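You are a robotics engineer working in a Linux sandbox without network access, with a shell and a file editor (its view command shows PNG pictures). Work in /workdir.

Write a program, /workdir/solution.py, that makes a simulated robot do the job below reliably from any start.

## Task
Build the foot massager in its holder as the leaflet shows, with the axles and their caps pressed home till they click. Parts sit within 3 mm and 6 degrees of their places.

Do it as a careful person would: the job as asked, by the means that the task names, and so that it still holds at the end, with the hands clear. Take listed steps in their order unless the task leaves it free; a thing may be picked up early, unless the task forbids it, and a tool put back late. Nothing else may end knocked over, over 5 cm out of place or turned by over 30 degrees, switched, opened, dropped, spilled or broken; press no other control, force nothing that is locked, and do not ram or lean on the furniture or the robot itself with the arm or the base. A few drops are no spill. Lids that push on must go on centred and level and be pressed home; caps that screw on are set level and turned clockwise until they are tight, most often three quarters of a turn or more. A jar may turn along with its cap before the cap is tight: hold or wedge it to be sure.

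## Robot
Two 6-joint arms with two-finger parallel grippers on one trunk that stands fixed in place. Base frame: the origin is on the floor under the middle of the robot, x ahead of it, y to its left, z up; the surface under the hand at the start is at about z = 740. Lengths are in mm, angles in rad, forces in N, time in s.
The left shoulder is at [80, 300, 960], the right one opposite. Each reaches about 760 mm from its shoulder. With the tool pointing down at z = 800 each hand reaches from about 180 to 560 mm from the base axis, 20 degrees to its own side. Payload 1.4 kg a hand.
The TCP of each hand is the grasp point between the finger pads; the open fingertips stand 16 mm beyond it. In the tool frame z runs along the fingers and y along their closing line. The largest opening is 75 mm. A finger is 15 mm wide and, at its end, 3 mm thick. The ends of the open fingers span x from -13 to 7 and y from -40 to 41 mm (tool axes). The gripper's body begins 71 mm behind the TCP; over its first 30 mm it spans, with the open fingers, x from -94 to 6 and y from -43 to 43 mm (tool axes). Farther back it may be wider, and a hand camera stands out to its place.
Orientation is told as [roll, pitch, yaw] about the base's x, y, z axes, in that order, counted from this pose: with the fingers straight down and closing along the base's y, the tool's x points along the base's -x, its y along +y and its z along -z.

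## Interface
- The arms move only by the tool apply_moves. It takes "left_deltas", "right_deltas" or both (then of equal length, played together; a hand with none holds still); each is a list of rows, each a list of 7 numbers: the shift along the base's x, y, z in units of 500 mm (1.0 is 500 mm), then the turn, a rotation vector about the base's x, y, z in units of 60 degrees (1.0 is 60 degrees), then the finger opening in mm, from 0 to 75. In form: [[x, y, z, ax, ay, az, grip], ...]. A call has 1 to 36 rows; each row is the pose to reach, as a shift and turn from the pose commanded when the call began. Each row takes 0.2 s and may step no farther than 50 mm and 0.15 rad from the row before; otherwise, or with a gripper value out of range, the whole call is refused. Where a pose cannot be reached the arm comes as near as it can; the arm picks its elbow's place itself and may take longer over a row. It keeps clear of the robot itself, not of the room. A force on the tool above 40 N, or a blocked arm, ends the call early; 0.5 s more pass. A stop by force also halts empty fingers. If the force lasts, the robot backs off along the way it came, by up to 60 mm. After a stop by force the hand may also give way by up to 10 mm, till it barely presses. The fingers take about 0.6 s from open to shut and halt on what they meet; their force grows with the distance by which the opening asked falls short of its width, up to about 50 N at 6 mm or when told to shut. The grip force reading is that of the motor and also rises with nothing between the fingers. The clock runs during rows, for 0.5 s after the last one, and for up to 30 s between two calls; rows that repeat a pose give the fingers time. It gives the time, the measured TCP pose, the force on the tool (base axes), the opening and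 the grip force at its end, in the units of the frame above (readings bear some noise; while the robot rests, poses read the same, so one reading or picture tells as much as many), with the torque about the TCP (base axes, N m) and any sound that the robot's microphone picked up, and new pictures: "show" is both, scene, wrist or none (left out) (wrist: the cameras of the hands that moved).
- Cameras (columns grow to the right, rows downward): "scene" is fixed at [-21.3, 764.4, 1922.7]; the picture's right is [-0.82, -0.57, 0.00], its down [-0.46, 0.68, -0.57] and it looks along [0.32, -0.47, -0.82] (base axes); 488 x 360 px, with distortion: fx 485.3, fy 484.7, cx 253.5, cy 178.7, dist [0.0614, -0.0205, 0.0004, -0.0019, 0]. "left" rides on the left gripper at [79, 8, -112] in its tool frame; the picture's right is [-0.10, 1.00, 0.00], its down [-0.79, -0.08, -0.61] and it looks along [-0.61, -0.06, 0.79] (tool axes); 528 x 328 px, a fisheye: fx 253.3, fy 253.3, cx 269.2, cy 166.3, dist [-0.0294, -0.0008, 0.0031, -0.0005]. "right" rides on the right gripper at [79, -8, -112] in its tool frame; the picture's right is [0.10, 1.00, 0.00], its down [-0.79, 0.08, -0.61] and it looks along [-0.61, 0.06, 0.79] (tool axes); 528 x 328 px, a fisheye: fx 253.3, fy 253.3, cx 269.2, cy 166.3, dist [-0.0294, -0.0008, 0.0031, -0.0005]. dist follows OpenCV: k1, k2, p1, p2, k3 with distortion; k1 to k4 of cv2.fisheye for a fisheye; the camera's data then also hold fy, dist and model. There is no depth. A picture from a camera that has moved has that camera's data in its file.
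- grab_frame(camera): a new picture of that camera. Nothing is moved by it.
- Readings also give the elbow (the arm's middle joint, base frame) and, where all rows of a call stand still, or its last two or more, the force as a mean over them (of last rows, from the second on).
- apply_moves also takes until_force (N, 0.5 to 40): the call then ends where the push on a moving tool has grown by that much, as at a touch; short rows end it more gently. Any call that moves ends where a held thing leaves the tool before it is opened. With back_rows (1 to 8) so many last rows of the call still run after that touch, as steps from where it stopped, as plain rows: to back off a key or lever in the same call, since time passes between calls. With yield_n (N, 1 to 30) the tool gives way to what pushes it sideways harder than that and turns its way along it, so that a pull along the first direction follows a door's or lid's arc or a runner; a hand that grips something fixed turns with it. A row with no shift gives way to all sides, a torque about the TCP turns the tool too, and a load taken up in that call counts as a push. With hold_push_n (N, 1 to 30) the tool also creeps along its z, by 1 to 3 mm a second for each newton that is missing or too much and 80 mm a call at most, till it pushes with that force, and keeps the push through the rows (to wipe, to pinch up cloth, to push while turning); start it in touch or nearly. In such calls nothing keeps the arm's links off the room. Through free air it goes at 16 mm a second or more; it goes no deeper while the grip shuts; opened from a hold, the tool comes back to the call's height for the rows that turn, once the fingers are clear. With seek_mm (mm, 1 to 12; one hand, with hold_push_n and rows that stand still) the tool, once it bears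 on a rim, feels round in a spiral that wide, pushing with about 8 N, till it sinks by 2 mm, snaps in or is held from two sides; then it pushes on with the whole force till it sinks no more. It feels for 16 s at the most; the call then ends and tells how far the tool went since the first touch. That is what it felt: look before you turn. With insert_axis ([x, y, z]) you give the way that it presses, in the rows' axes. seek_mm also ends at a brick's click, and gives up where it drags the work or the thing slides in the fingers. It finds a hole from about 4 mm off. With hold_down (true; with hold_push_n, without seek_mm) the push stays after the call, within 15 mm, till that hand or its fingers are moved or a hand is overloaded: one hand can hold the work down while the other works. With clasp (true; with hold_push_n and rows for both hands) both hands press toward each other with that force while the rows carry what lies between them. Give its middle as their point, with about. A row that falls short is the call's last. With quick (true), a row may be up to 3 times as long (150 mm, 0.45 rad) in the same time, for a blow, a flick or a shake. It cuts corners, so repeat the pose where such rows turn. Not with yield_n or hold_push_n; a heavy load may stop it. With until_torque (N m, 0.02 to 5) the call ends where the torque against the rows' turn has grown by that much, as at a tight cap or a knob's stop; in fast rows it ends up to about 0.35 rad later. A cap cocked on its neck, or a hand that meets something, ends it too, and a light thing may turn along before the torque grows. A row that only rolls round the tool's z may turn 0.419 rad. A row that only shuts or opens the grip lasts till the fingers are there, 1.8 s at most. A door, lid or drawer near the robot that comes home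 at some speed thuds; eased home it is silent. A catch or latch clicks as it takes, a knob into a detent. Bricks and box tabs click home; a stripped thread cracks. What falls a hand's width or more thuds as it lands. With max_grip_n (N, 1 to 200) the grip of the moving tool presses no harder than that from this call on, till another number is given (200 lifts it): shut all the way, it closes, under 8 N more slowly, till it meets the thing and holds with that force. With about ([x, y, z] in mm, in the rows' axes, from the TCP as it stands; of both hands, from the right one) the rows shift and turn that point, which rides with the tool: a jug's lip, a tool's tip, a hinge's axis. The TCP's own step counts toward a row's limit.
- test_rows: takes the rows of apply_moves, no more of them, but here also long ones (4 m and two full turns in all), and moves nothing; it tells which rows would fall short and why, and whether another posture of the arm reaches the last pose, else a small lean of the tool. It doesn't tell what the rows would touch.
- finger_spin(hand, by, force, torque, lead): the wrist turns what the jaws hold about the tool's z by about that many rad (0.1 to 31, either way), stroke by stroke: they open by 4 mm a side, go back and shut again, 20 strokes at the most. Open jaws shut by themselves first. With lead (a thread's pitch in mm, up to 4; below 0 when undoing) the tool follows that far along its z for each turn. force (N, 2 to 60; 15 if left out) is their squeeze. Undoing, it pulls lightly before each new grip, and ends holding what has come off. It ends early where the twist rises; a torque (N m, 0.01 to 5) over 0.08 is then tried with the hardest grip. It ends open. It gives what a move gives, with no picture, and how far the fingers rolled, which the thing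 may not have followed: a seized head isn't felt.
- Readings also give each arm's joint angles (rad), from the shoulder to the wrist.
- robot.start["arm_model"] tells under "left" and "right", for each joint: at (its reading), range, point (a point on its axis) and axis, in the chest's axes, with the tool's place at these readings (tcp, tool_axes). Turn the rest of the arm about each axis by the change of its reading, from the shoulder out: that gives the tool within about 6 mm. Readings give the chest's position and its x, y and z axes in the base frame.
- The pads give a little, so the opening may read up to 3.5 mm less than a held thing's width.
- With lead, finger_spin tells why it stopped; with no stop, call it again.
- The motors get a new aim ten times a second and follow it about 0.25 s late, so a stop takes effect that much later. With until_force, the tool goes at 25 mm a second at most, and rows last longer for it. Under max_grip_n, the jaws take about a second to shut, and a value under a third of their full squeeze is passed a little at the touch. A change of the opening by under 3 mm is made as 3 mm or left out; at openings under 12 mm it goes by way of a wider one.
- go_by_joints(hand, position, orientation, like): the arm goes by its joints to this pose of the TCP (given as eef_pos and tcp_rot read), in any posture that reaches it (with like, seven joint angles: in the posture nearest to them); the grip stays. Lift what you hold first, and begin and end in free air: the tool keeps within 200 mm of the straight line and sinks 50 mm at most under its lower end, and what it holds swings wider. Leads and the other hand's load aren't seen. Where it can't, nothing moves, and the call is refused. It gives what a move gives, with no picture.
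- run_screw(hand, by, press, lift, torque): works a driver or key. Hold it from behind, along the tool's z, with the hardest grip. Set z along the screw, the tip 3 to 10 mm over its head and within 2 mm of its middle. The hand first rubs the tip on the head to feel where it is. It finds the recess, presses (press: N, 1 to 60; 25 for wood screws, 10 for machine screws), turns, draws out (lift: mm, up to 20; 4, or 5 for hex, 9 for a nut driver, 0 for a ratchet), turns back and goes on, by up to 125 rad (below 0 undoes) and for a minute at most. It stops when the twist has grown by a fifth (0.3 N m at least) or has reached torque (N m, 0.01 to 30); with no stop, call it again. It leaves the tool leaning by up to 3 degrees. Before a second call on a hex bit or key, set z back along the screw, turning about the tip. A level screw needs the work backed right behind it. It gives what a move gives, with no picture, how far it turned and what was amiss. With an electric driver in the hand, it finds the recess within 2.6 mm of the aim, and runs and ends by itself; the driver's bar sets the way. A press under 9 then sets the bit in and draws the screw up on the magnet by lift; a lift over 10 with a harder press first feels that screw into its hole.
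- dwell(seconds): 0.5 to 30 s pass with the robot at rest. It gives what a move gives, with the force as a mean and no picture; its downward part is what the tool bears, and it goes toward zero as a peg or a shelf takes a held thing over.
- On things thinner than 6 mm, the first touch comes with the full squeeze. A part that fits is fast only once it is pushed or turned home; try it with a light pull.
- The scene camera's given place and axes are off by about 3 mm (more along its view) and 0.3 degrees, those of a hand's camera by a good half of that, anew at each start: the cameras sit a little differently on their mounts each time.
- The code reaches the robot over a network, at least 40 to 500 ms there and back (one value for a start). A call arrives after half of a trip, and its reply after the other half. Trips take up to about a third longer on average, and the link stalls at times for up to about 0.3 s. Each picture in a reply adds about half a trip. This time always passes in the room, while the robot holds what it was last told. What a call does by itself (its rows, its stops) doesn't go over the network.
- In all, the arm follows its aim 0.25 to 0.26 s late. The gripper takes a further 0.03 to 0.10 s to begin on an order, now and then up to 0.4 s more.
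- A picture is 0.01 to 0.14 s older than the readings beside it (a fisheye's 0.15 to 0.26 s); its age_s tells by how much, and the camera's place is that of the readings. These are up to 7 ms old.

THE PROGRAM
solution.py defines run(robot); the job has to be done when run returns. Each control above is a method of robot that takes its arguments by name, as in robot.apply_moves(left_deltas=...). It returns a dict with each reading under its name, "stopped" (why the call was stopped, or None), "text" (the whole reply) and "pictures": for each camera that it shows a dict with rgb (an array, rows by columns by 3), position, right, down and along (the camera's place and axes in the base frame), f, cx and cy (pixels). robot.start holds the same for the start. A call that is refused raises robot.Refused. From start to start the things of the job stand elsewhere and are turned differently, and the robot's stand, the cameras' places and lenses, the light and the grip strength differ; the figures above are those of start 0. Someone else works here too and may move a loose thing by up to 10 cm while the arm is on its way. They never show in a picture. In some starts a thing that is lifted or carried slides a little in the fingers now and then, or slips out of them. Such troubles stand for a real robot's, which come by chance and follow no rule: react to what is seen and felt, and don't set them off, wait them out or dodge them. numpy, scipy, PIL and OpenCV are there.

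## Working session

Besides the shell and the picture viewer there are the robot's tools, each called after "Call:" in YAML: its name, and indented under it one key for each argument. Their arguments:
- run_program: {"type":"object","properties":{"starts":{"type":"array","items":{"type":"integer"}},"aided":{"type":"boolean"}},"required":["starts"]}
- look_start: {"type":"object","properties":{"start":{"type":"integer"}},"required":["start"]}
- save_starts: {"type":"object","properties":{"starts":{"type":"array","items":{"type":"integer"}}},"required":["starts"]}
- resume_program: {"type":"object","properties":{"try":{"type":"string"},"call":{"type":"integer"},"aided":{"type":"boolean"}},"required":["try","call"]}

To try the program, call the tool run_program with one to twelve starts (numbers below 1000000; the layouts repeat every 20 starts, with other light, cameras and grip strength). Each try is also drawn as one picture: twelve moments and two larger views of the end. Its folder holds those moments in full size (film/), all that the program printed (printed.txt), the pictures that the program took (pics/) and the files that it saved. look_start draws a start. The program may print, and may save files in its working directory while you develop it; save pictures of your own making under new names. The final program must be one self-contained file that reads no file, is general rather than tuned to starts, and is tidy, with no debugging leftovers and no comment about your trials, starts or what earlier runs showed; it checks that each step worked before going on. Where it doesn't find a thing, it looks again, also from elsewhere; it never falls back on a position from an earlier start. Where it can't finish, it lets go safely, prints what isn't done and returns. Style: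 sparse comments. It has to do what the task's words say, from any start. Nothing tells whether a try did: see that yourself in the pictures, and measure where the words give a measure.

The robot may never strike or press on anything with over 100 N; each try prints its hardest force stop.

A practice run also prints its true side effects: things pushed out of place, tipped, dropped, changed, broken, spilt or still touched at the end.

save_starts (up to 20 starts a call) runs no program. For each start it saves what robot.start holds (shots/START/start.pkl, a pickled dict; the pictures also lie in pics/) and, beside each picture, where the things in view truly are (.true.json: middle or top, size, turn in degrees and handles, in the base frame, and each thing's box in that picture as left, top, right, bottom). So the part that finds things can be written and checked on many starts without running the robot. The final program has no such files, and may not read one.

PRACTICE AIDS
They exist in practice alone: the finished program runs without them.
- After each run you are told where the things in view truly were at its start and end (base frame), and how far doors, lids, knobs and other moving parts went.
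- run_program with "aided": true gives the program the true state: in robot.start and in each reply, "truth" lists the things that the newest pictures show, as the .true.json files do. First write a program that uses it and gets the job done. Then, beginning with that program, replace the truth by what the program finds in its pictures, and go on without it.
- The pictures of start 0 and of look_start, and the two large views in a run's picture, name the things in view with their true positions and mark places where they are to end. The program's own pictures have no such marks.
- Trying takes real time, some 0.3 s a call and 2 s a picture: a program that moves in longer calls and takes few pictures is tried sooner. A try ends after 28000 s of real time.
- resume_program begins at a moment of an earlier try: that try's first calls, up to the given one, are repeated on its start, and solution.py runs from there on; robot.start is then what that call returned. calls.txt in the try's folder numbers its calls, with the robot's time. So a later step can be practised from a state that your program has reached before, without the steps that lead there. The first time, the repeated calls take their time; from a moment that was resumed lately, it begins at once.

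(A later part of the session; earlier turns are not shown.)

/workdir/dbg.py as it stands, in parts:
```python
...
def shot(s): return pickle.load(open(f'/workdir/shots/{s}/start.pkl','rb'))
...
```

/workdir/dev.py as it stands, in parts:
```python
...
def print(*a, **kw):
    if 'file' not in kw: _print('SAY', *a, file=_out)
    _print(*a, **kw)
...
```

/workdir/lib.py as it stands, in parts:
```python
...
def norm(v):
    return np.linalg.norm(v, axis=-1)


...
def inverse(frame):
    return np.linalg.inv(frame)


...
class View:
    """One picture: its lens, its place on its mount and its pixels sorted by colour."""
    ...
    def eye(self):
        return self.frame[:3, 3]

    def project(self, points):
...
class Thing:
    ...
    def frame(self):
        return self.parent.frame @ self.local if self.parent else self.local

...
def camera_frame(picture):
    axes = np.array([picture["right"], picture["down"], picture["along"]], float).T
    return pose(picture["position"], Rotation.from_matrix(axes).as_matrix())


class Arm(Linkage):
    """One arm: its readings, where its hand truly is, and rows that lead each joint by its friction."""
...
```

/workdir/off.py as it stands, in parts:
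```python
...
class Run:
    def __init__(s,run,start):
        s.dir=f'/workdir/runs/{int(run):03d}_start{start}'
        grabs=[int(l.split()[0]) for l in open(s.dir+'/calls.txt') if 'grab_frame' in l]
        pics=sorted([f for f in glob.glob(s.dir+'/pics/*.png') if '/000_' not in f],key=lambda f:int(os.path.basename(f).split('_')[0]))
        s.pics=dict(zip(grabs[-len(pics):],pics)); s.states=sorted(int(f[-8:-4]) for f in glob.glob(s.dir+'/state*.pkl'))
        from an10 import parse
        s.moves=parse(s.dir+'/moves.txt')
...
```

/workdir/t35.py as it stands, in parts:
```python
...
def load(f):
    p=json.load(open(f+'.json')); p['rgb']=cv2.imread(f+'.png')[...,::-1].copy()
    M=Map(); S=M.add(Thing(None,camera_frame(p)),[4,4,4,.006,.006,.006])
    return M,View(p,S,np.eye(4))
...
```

Call:
run_program:
  starts: [82,68,70,71,75]

```text
start 82: the program ran to its end; ended at 1315 s after 715 calls; force stops 0; side effects: none; picture: runs/057_start82/film.png
truly, at the start (base frame, mm): ribbed roller middle [277.0, 190.0, 761.0], turned 111.0 degrees; knobbed roller middle [214.0, -158.0, 761.0], turned -95.0 degrees; ribbed roller middle [509.0, -26.0, 761.0], turned -156.0 degrees; knobbed roller middle [317.0, -272.0, 761.0], turned -161.0 degrees; ribbed roller middle [323.0, 265.0, 761.0], turned -100.0 degrees; knobbed roller middle [291.0, -122.0, 761.0], turned -23.0 degrees; middle rail middle [242.0, -3.0, 747.0], turned -91.0 degrees; knobbed roller middle [393.0, -406.0, 761.0], turned -62.0 degrees; ribbed roller middle [498.0, 40.0, 761.0], turned -167.0 degrees; knobbed roller middle [480.0, -88.0, 761.0], turned -10.0 degrees; ribbed roller middle [278.0, -350.0, 761.0], turned -133.0 degrees; knobbed roller middle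 [353.0, 405.0, 761.0], turned 93.0 degrees; ribbed roller middle [354.0, 207.0, 761.0], turned -2.0 degrees; end board middle [229.0, 378.0, 749.0], turned -90.0 degrees; wooden axle middle [462.0, -192.0, 860.0], turned -85.0 degrees; wooden axle middle [466.0, -240.0, 860.0], turned -85.0 degrees
truly, at the end (base frame, mm): ribbed roller middle [379.0, 97.0, 785.0], turned 99.0 degrees; knobbed roller middle [379.0, 50.0, 925.0], turned -20.0 degrees; ribbed roller middle [380.0, 51.0, 883.0], turned -111.0 degrees; knobbed roller middle [380.0, 3.0, 883.0], turned -158.0 degrees; ribbed roller middle [381.0, 4.0, 785.0], turned -83.0 degrees; knobbed roller middle [380.0, 51.0, 785.0], turned -5.0 degrees; middle rail middle [380.0, 50.0, 855.0], turned -89.0 degrees; knobbed roller middle [379.0, 96.0, 827.0], turned -40.0 degrees; ribbed roller middle [379.0, 51.0, 827.0], turned -158.0 degrees; knobbed roller middle [381.0, 4.0, 827.0], turned -17.0 degrees; ribbed roller middle [273.0, -353.0, 758.0], turned -90.0 degrees; knobbed roller middle [379.0, 96.0, 883.0], turned -28.0 degrees; ribbed roller middle [380.0, 96.0, 925.0], turned 21.0 degrees; end board middle [229.0, 378.0, 749.0], turned -90.0 degrees; wooden axle middle [379.0, 96.0, 862.0], turned -102.0 degrees; wooden axle middle [380.0, 3.0, 862.0], turned 65.0 degrees
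Trying again: the axles lean too far for the rail.
Trying again: the axles lean too far for the rail.
Trying again: the ribbed roller is not where it was.
Trying again: the ribbed roller is not where it was.
Trying again: the ribbed roller is not where it was.
Trying again: the ribbed roller is not where it was.
Trying again: the ribbed roller is not where it was.
Trying again: the ribbed roller is not where it was.
Trying again: the ribbed roller is not where it was.
Trying again: the ribbed roller is not where it was.
Trying again: the ribbed roller is not where it was.
Trying again: the ribbed roller is not where it was.
Trying again: the ribbed roller is not where it was.
Trying again: the ribbed roller is not where it was.
Giving up: the ribbed roller at 140 mm over hole 1 could not be fitted.
Not fitted: the ribbed roller at 140 mm over hole 1; the end board at 182 mm over hole 2; the cap at 201 mm over hole 1; the cap at 201 mm over hole 2; the cap at 201 mm over hole 3.

start 68: the program ran to its end; ended at 1387 s after 731 calls; force stops 0; side effects: none; picture: runs/057_start68/film.png
truly, at the start (base frame, mm): ribbed roller middle [350.0, 219.0, 761.0], turned -137.0 degrees; knobbed roller middle [396.0, 308.0, 761.0], turned 39.0 degrees; ribbed roller middle [272.0, 236.0, 761.0], turned -60.0 degrees; knobbed roller middle [331.0, -114.0, 761.0], turned 156.0 degrees; ribbed roller middle [291.0, 361.0, 761.0], turned 134.0 degrees; knobbed roller middle [531.0, 364.0, 761.0], turned 106.0 degrees; middle rail middle [294.0, 30.0, 747.0], turned 31.0 degrees; knobbed roller middle [241.0, -169.0, 761.0], turned -81.0 degrees; ribbed roller middle [540.0, 14.0, 761.0], turned 39.0 degrees; knobbed roller middle [592.0, 130.0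, 761.0], turned 179.0 degrees; ribbed roller middle [317.0, -183.0, 761.0], turned -161.0 degrees; knobbed roller middle [206.0, 210.0, 761.0], turned 21.0 degrees; ribbed roller middle [536.0, 221.0, 761.0], turned -72.0 degrees; end board middle [370.0, 533.0, 749.0], turned 10.0 degrees; wooden axle middle [664.0, -112.0, 860.0], turned -123.0 degrees; wooden axle middle [638.0, -152.0, 860.0], turned -123.0 degrees
truly, at the end (base frame, mm): ribbed roller middle [429.0, 146.0, 925.0], turned -126.0 degrees; knobbed roller middle [429.0, 146.0, 883.0], turned 44.0 degrees; ribbed roller middle [430.0, 53.0, 925.0], turned -69.0 degrees; knobbed roller middle [429.0, 100.0, 785.0], turned -169.0 degrees; ribbed roller middle [429.0, 99.0, 883.0], turned -20.0 degrees; knobbed roller middle [429.0, 146.0, 827.0], turned 79.0 degrees; middle rail middle [429.0, 100.0, 855.0], turned -90.0 degrees; knobbed roller middle [430.0, 54.0, 883.0], turned -28.0 degrees; ribbed roller middle [429.0, 100.0, 827.0], turned 78.0 degrees; knobbed roller middle [429.0, 53.0, 827.0], turned 145.0 degrees; ribbed roller middle [429.0, 54.0, 785.0], turned -110.0 degrees; knobbed roller middle [429.0, 99.0, 925.0], turned 88.0 degrees; ribbed roller middle [429.0, 145.0, 785.0], turned -122.0 degrees; end board middle [430.0, 99.0, 955.0], turned -90.0 degrees; axle cap middle [429.0, 54.0, 973.0], turned 98.0 degrees; axle cap middle [429.0, 100.0, 973.0], turned -120.0 degrees
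Trying again: the knobbed roller is not where it was.
The massager is built.

start 70: the program ran to its end; ended at 1339 s after 728 calls; force stops 0; side effects: none; picture: runs/057_start70/film.png
truly, at the start (base frame, mm): ribbed roller middle [454.0, 170.0, 761.0], turned 142.0 degrees; knobbed roller middle [297.0, -142.0, 761.0], turned -135.0 degrees; ribbed roller middle [581.0, -113.0, 761.0], turned 43.0 degrees; knobbed roller middle [687.0, -321.0, 761.0], turned -73.0 degrees; ribbed roller middle [548.0, 1.0, 761.0], turned 176.0 degrees; knobbed roller middle [391.0, 240.0, 761.0], turned 147.0 degrees; middle rail middle [386.0, -388.0, 747.0], turned 84.0 degrees; knobbed roller middle [309.0, -452.0, 761.0], turned -141.0 degrees; ribbed roller middle [611.0, 146.0, 761.0], turned -29.0 degrees; knobbed roller middle [303.0, -556.0, 761.0], turned -84.0 degrees; ribbed roller middle [477.0, -408.0, 761.0], turned -31.0 degrees; knobbed roller middle [533.0, 84.0, 761.0], turned 52.0 degrees; ribbed roller middle [466.0, 22.0, 761.0], turned -71.0 degrees; end board middle [325.0, 77.0, 749.0], turned -112.0 degrees; wooden axle middle [575.0, -348.0, 860.0], turned -86.0 degrees; wooden axle middle [579.0, -396.0, 860.0], turned -86.0 degrees
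truly, at the end (base frame, mm): ribbed roller middle [479.0, -151.0, 827.0], turned 152.0 degrees; knobbed roller middle [480.0, -150.0, 925.0], turned 172.0 degrees; ribbed roller middle [480.0, -104.0, 785.0], turned 115.0 degrees; knobbed roller middle [479.0, -197.0, 883.0], turned 5.0 degrees; ribbed roller middle [479.0, -104.0, 925.0], turned -144.0 degrees; knobbed roller middle [479.0, -196.0, 827.0], turned 143.0 degrees; middle rail middle [480.0, -151.0, 855.0], turned -90.0 degrees; knobbed roller middle [479.0, -104.0, 883.0], turned -122.0 degrees; ribbed roller middle [480.0, -196.0, 925.0], turned -37.0 degrees; knobbed roller middle [480.0, -105.0, 827.0], turned -41.0 degrees; ribbed roller middle [479.0, -151.0, 883.0], turned 15.0 degrees; knobbed roller middle [479.0, -151.0, 785.0], turned 96.0 degrees; ribbed roller middle [479.0, -196.0, 785.0], turned -72.0 degrees; end board middle [479.0, -150.0, 955.0], turned -90.0 degrees; axle cap middle [479.0, -150.0, 973.0], turned 56.0 degrees; axle cap middle [479.0, -104.0, 973.0], turned 1.0 degrees
Trying again: the right arm was stopped (stopped in row 8 (right hand): the held thing left the tool; the commanded pose is now the measured one).
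The massager is built.

start 71: the program ran to its end; ended at 1244 s after 736 calls; force stops 0; side effects: none; picture: runs/057_start71/film.png
truly, at the start (base frame, mm): ribbed roller middle [613.0, 142.0, 761.0], turned 48.0 degrees; knobbed roller middle [630.0, 0.0, 761.0], turned 164.0 degrees; ribbed roller middle [280.0, 204.0, 761.0], turned -93.0 degrees; knobbed roller middle [471.0, -12.0, 761.0], turned 176.0 degrees; ribbed roller middle [451.0, 319.0, 761.0], turned -169.0 degrees; knobbed roller middle [384.0, 257.0, 761.0], turned -180.0 degrees; middle rail middle [334.0, -48.0, 747.0], turned -42.0 degrees; knobbed roller middle [715.0, -137.0, 761.0], turned -83.0 degrees; ribbed roller middle [622.0, 501.0, 761.0], turned 34.0 degrees; knobbed roller middle [352.0, 190.0, 761.0], turned 166.0 degrees; ribbed roller middle [364.0, -160.0, 761.0], turned 7.0 degrees; knobbed roller middle [525.0, 472.0, 761.0], turned 159.0 degrees; ribbed roller middle [270.0, 344.0, 761.0], turned 176.0 degrees; end board middle [333.0, 416.0, 749.0], turned -89.0 degrees; wooden axle middle [577.0, -91.0, 860.0], turned -98.0 degrees; wooden axle middle [571.0, -139.0, 860.0], turned -98.0 degrees
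truly, at the end (base frame, mm): ribbed roller middle [479.0, 104.0, 785.0], turned 14.0 degrees; knobbed roller middle [479.0, 104.0, 883.0], turned 89.0 degrees; ribbed roller middle [479.0, 196.0, 925.0], turned -158.0 degrees; knobbed roller middle [479.0, 196.0, 827.0], turned 114.0 degrees; ribbed roller middle [480.0, 150.0, 827.0], turned 167.0 degrees; knobbed roller middle [479.0, 104.0, 827.0], turned 172.0 degrees; middle rail middle [480.0, 149.0, 855.0], turned -90.0 degrees; knobbed roller middle [479.0, 149.0, 925.0], turned -74.0 degrees; ribbed roller middle [479.0, 149.0, 883.0], turned -47.0 degrees; knobbed roller middle [479.0, 197.0, 883.0], turned 107.0 degrees; ribbed roller middle [479.0, 196.0, 785.0], turned 34.0 degrees; knobbed roller middle [480.0, 150.0, 785.0], turned 106.0 degrees; ribbed roller middle [479.0, 103.0, 925.0], turned 171.0 degrees; end board middle [480.0, 150.0, 955.0], turned 90.0 degrees; axle cap middle [479.0, 104.0, 973.0], turned -29.0 degrees; axle cap middle [479.0, 150.0, 973.0], turned 72.0 degrees
Trying again: the ribbed roller is not where it was.
The massager is built.

start 75: the program ran to its end; ended at 1399 s after 714 calls; force stops 0; side effects: none; picture: runs/057_start75/film.png
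truly, at the start (base frame, mm): ribbed roller middle [368.0, 305.0, 761.0], turned 114.0 degrees; knobbed roller middle [314.0, -112.0, 761.0], turned -102.0 degrees; ribbed roller middle [326.0, 424.0, 761.0], turned -69.0 degrees; knobbed roller middle [191.0, -149.0, 761.0], turned -124.0 degrees; ribbed roller middle [421.0, 224.0, 761.0], turned -63.0 degrees; knobbed roller middle [525.0, 178.0, 761.0], turned 79.0 degrees; middle rail middle [221.0, 118.0, 747.0], turned -115.0 degrees; knobbed roller middle [406.0, -314.0, 761.0], turned -138.0 degrees; ribbed roller middle [467.0, 111.0, 761.0], turned 11.0 degrees; knobbed roller middle [379.0, -223.0, 761.0], turned 127.0 degrees; ribbed roller middle [250.0, -388.0, 761.0], turned 96.0 degrees; knobbed roller middle [352.0, 224.0, 761.0], turned 106.0 degrees; ribbed roller middle [455.0, 337.0, 761.0], turned -102.0 degrees; end board middle [221.0, 310.0, 749.0], turned -142.0 degrees; wooden axle middle [535.0, -134.0, 860.0], turned -76.0 degrees; wooden axle middle [547.0, -181.0, 860.0], turned -76.0 degrees
truly, at the end (base frame, mm): ribbed roller middle [380.0, 50.0, 827.0], turned 115.0 degrees; knobbed roller middle [380.0, 49.0, 785.0], turned -78.0 degrees; ribbed roller middle [380.0, 49.0, 883.0], turned 145.0 degrees; knobbed roller middle [380.0, 49.0, 925.0], turned -65.0 degrees; ribbed roller middle [380.0, 3.0, 785.0], turned -138.0 degrees; knobbed roller middle [380.0, 95.0, 827.0], turned 77.0 degrees; middle rail middle [380.0, 49.0, 855.0], turned -90.0 degrees; knobbed roller middle [380.0, 3.0, 883.0], turned -117.0 degrees; ribbed roller middle [380.0, 3.0, 925.0], turned 54.0 degrees; knobbed roller middle [380.0, 96.0, 883.0], turned 129.0 degrees; ribbed roller middle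 [380.0, 96.0, 925.0], turned -123.0 degrees; knobbed roller middle [380.0, 3.0, 827.0], turned 123.0 degrees; ribbed roller middle [380.0, 96.0, 785.0], turned -89.0 degrees; end board middle [380.0, 49.0, 955.0], turned 89.0 degrees; axle cap middle [380.0, 3.0, 973.0], turned 116.0 degrees; axle cap middle [380.0, 49.0, 973.0], turned -54.0 degrees
Trying again: the ribbed roller is not where it was.
Trying again: the left arm was stopped (stopped in row 7 (left hand): the held thing left the tool; the commanded pose is now the measured one).
The massager is built.
```

```bash
cd /workdir
cat > t42.py <<'EOF'
# which pictures of a run show a given spot from close by
from off import *
import sys
run,start=sys.argv[1:3]; spot=np.array(list(map(float,sys.argv[3:6])))
d=f'runs/{int(run):03d}_start{start}'
calls=[l.split() for l in open(d+'/calls.txt') if 'grab_frame' in l]
pics=sorted([f for f in glob.glob(d+'/pics/*.png') if '/000_' not in f],key=lambda f:int(os.path.basename(f).split('_')[0]))
print(len(calls),len(pics)); tiles=[]
for c,f in zip(calls[-len(pics):],pics):
    p=json.load(open(f[:-3]+'json')); p['rgb']=cv2.imread(f)[...,::-1].copy()
    v=View(p,None,np.eye(4)); v.frame=camera_frame(p); px=v.project(spot); dist=norm(v.eye-spot)
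    if 'scene' in f or (dist<260 and 20<px[0]<508 and 0<px[1]<328 and (spot-v.eye)@v.frame[:3,2]>0):
        r=int(max(55*v.focal[0]/dist,18)); im=cv2.copyMakeBorder(cv2.imread(f),200,200,200,200,0); x,y=(px+200).astype(int)
        t=cv2.resize(im[y-r:y+r,x-r:x+r],(120,120),interpolation=cv2.INTER_CUBIC); cv2.putText(t,c[0]+os.path.basename(f).split('_')[1][0],(2,12),0,.4,(0,255,0)); tiles.append(t)
tiles+=[np.zeros_like(tiles[0])]*(-len(tiles)%12)
cv2.imwrite('v/a.png',np.vstack([np.hstack(tiles[k:k+12]) for k in range(0,len(tiles),12)]))
EOF
python3 t42.py 57 82 276 -351 761
```

```text
210 210
```

View /workdir/v/a.png

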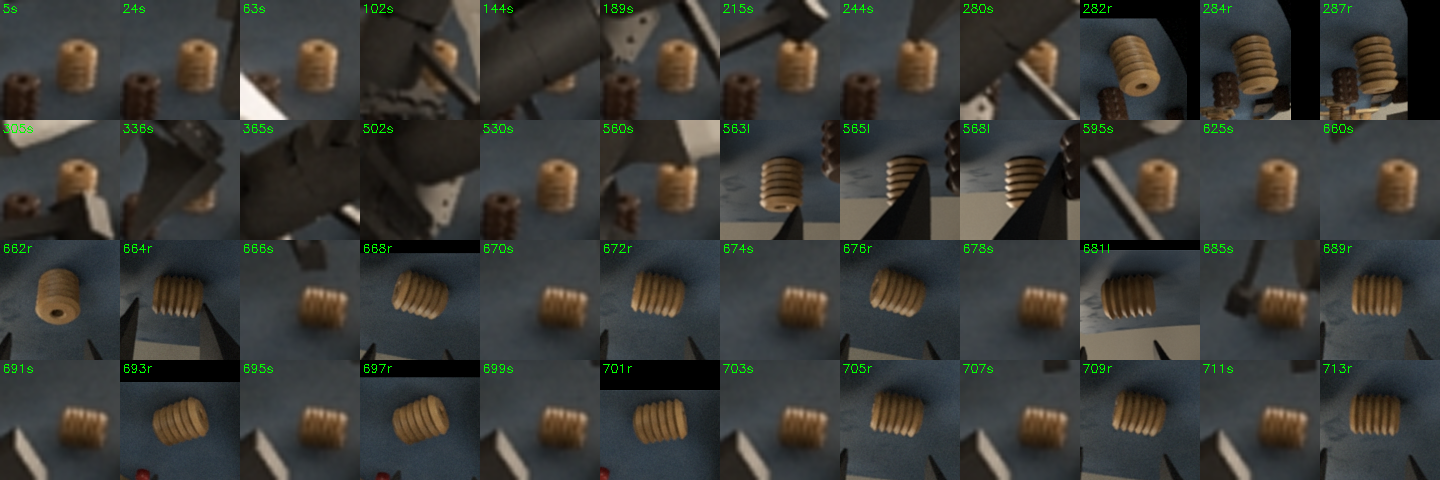

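```bash
cd /workdir && python3 - <<'EOF'
from off import *
d='runs/057_start82'
calls=[int(l.split()[0]) for l in open(d+'/calls.txt') if 'grab_frame' in l]
pics=dict(zip(calls,sorted([f for f in glob.glob(d+'/pics/*.png') if '/000_' not in f],key=lambda f:int(os.path.basename(f).split('_')[0]))))
st=shot(62); arm=Arm('right',st)
for n in (662,664,668):
    p=json.load(open(pics[n][:-3]+'json')); F=camera_frame(p)@inverse(arm.camera); print(n,pics[n],F[:3,3],F[:3,2],F[:3,1])
cv2.imwrite('v/a.png',np.hstack([cv2.imread(pics[n]) for n in (662,664,668)]))
EOF
sed -n 655,670p runs/057_start82/calls.txt; sed -n 1,140p src/80_plan.py
```

```text
662 runs/057_start82/pics/710_right.png [ 271.3  -344.25  817.22] [-0.04 -0.46 -0.89] [ 1.   -0.02 -0.04]
664 runs/057_start82/pics/712_right.png [ 269.52 -346.92  776.86] [-0.05 -0.47 -0.88] [ 1.   -0.03 -0.04]
668 runs/057_start82/pics/716_right.png [ 273.81 -355.7   817.09] [ 0.17 -0.58 -0.79] [ 0.95  0.31 -0.02]
655 1181.6 s grab_frame
656 1184.4 s apply_moves
657 1186.0 s apply_moves
658 1187.2 s apply_moves
659 1189.5 s apply_moves
660 1189.7 s grab_frame
661 1193.8 s apply_moves
662 1193.9 s grab_frame
663 1195.7 s apply_moves
664 1195.8 s grab_frame
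665 1198.2 s apply_moves
666 1198.3 s grab_frame
667 1201.4 s apply_moves
668 1201.5 s grab_frame
669 1204.0 s apply_moves
670 1204.1 s grab_frame
# The leaflet's steps: what goes on the three axles, and how high above the base board.
STEPS = [((AXLE,) * 3, -AXLE_DEPTH), ((RIBBED, KNOBBED, RIBBED), 0), ((KNOBBED, RIBBED, KNOBBED), 42), ((RAIL,), 84),
         ((KNOBBED, RIBBED, KNOBBED), 98), ((RIBBED, KNOBBED, RIBBED), 140), ((END,), 182), ((CAP,) * 3, 201)]
OPENING = {"axle": 34, "roller": 58, "board": 70, "cap": 42}
PUSH = {AXLE: 42, CAP: 30}
THREAD = 18.0
TOWER = (75, 25, 8, 0, 242)
DETOUR, AWKWARD = 2.5, 3.0
# At the edge of its reach the hand takes a board leaning sideways by this much, but only to set it down nearer.
SKEW = 0.14


class Seat:
    """The place of one part in the massager."""

    def __init__(self, kind, slot, height):
        self.kind, self.slot, self.height, self.part, self.done = kind, slot, height, None, False
        self.local = pose([slot * PITCH, 0, BASE_TOP + height])
        self.entry = AXLE_DEPTH if kind is AXLE else AXLE_LENGTH - AXLE_DEPTH - height
        self.hover, self.misses = 60.0 if kind is AXLE else 30.0, 0

    def __str__(self):
        return f"the {self.kind.name} at {self.height:.0f} mm over hole {self.slot + 2}"


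def pinch(along, bottom, tilt):
    """A hold with the very fingertips, which stay above this height in the part's frame."""
    height = bottom + 5 * (abs(np.cos(np.radians(tilt))) + abs(np.sin(np.radians(tilt))))
    return pose([along, 0, height], tool(0, tilt)) @ pose([-2, 0, -11])


@functools.lru_cache(None)
def grips(kind, toppled=False):
    """Ways to hold a part, as tool poses in its frame, and what speaks against each."""
    tilts = [-30, -20, -10, 0, *range(10, 56, 5)]
    if kind is AXLE:
        found = [(pose([0, 0, height], tool(0, tilt)) @ pose([3, 0, -3]), 3 * (height > 110))
                 for tilt, height in grid((60, 66, 72), (78, 90, 105, 150, 190))]
    elif kind.family == "roller":
        found = [(pose([0, 0, 27], tool(0, tilt)) @ pose([3, 0, -4]), tilt < 10) for tilt in tilts]
        found += [(pinch(0, 25, tilt), 1.5) for tilt in (-20, 0, 20, 30, 40, 45, 50, 55, 60)]
        found += [(pinch(0, 31, tilt), 6) for tilt in (62, 65)]
    else:
        found = [(pinch(along, 2, tilt), (tilt < 0) + 0.3 * (along < -50))
                 for tilt, along in grid(tilts, (0,) if kind is CAP else (-60, -23, 0, 23))]
    if kind.family == "board":
        found += [(pose(25 * SKEW * UP, turn(0, side * SKEW)) @ pinch(along, 2, tilt), 5)
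                  for tilt, along, side in grid(tilts, (-60, -23, 23, 60), (1, -1))]
    if toppled:
        heights = {"axle": (105, 150), "roller": (25,), "cap": (9,)}[kind.family]
        for height, side, slant in grid(heights, (1, -1), np.linspace(-46, 46, 9)):
            beyond = min(0.55 * kind.block[1] + 2, kind.block[1] - abs(slant) / 8)
            hold = pose([0, 0, height], tool(0, side * (90 + slant))) @ pose([1, 0, beyond - 16])
            found.append((hold, 6 - beyond / 2))
        found += [(end_for_end(CAP) @ pinch(0, 2, tilt), 2) for tilt in (-30, 45, 50) if kind is CAP]
        found += [(pose(21 * UP, turn(2, yaw) @ turn(0, side * np.pi / 2)) @ pose([1, 0, -4]), 1)
                  for yaw, side in grid((0, 0.1), (1, -1)) if kind.family == "roller"]
    return tuple(map(np.array, zip(*found)))


# Far from the robot a board can only be fitted with the fingers nearly level, a hold that the table does not allow.
LEVEL_HOLDS = np.array([pinch(-40, 1, tilt) for tilt in (70, 77, 84)])


def square(kind, holds):
    """Whether the fingers close squarely across the upright part."""
    return np.abs(holds[..., 2, 1]) < (SKEW / 2 if kind.family == "board" else 0.5)


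def turns(kind):
    """The turns about its own axis that leave a part as it is."""
    return standing(0, 0, np.radians(np.arange(0, 360, 180 if kind.family == "board" else 12)), 0)


def raised(frames, height):
    """Tool poses higher by this much; from under the edge of the robot's shelf they back out along the fingers."""
    under = np.clip((195 - frames[..., :1, 3]) / 15, 0, 1) * (frames[..., 2:3, 3] < 800)
    back = frames[..., :3, 2] * [1, 1, 0] / np.minimum(frames[..., 2:3, 2], -0.7)
    return shifted(frames, height * (UP + under * back))


def approach(kind, frames):
    """Where the hand waits before it takes a part and after it has let go."""
    if kind is AXLE:
        return frames @ pose([0, 0, -47])
    return raised(frames, {"roller": 55, "board": 45, "cap": 36}[kind.family])


def cheapest(cost, frames):
    best = np.arange(len(cost)), cost.argmin(1)
    return cost[best], frames[best]


class Planner:
    """Rates the ways to take a part and to set it down; an infinite cost marks what cannot be done."""

    def __init__(self, rig):
        self.rig, self.whim = rig, 0.0

    def toppled(self, kind):
        return kind.family != "board" and any(part.fallen and part.kind is kind for part in self.rig.map.things)

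    def grips(self, kind):
        return grips(kind, self.toppled(kind))

    def strain(self, arm, frames, opening, least, **options):
        """The cost of having the hand at each of these poses."""
        flat = frames.reshape(-1, 4, 4)
        cost = np.full(len(flat), np.inf)
        near = np.flatnonzero(arm.leeway(arm.backward(flat)) > -0.1) if len(flat) else []
        if len(near):
            q = arm.posture(flat[near])
            leeway = arm.leeway(q)
            good = (leeway > 0.05) & (norm(gap(arm.truly(q), flat[near]) * SELF_SPAN) < 1)
            if good.any():
                room = self.rig.clearance(arm, q[good], opening, alone=True, **options) - least
                tight = 3 * np.exp(-np.maximum(room, -6) / 4) + 6 * np.exp(-leeway[good] / 0.11)
                cost[near[good]] = np.where(room > -6, tight, np.inf)
        return (cost + self.whim * self.rig.draw.random(len(cost))).reshape(frames.shape[:-2])

    @staticmethod
    def weakness(arm, kind, frames, cost):
        """The cost with what it adds that the hand cannot press hard at a pose."""
        good = np.isfinite(cost)
        if kind in PUSH and good.any():
            lack = np.maximum(PUSH[kind] - arm.might(arm.posture(frames[good])), 0)
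            cost[good] += lack * (0.25 if kind is AXLE else 0.6)
        return cost

    def around(self, arm, kind, frame, holds, skip=(), built=False):
        """The cost and the tool pose of each way to take or leave a part at this frame, now or once all is built."""
        frames = frame @ turns(kind)[None] @ holds[:, None]
        tips = (frames @ pose(grid((-8, 6), (-17, 17), (16,)))[:, None, None])[..., 2, 3].min(0)
        cost = np.where((tips > TABLE - 2) & (np.abs(frames[..., 2, 1]) < 1.5 * SKEW), 0, np.inf)
        extra = [(self.rig.holder.frame, TOWER)] * built
        for way in (frames, approach(kind, frames), raised(frames, 50 if kind is AXLE else 26)):
            good = np.isfinite(cost)
            here = self.strain(arm, way[good], OPENING[kind.family], 3, skip=skip, extra=extra)
            cost[good] = np.maximum(cost[good], here)
        return cost, frames
```

View /workdir/v/a.png

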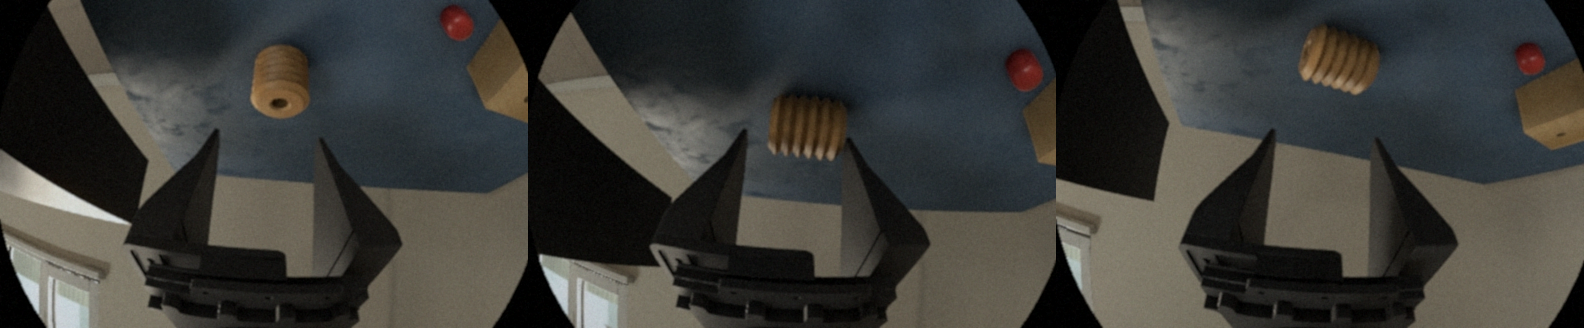

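```bash
cd /workdir && wc -l src/*.py && cat build.py
```

```text
   114 src/10_geometry.py
   105 src/20_shapes.py
   136 src/30_camera.py
    91 src/40_kinematics.py
   477 src/50_map.py
   142 src/60_arm.py
   273 src/70_rig.py
   286 src/80_plan.py
   633 src/90_job.py
  2257 total
import glob,sys,base64,zlib
def source(upto='99'):
    return '\n\n\n'.join(open(f).read().strip('\n') for f in sorted(glob.glob('/workdir/src/*.py')) if f.split('/')[-1][:2]<=upto)+'\n'
if __name__=='__main__':
    s=source()
    for extra in sys.argv[1:]:
        if extra.endswith('.pkl'): s+='\n\nimport base64,zlib,io\nSTATE=io.BytesIO(zlib.decompress(base64.b64decode(%r)))\n'%base64.b64encode(zlib.compress(open(extra,'rb').read()))
        else: s+='\n\n'+open(extra).read()
    open('/workdir/solution.py','w').write(s)
    compile(s,'solution.py','exec')
    open('/workdir/lib.py','w').write(source())
    print(len(s.split('\n')),'lines')
```

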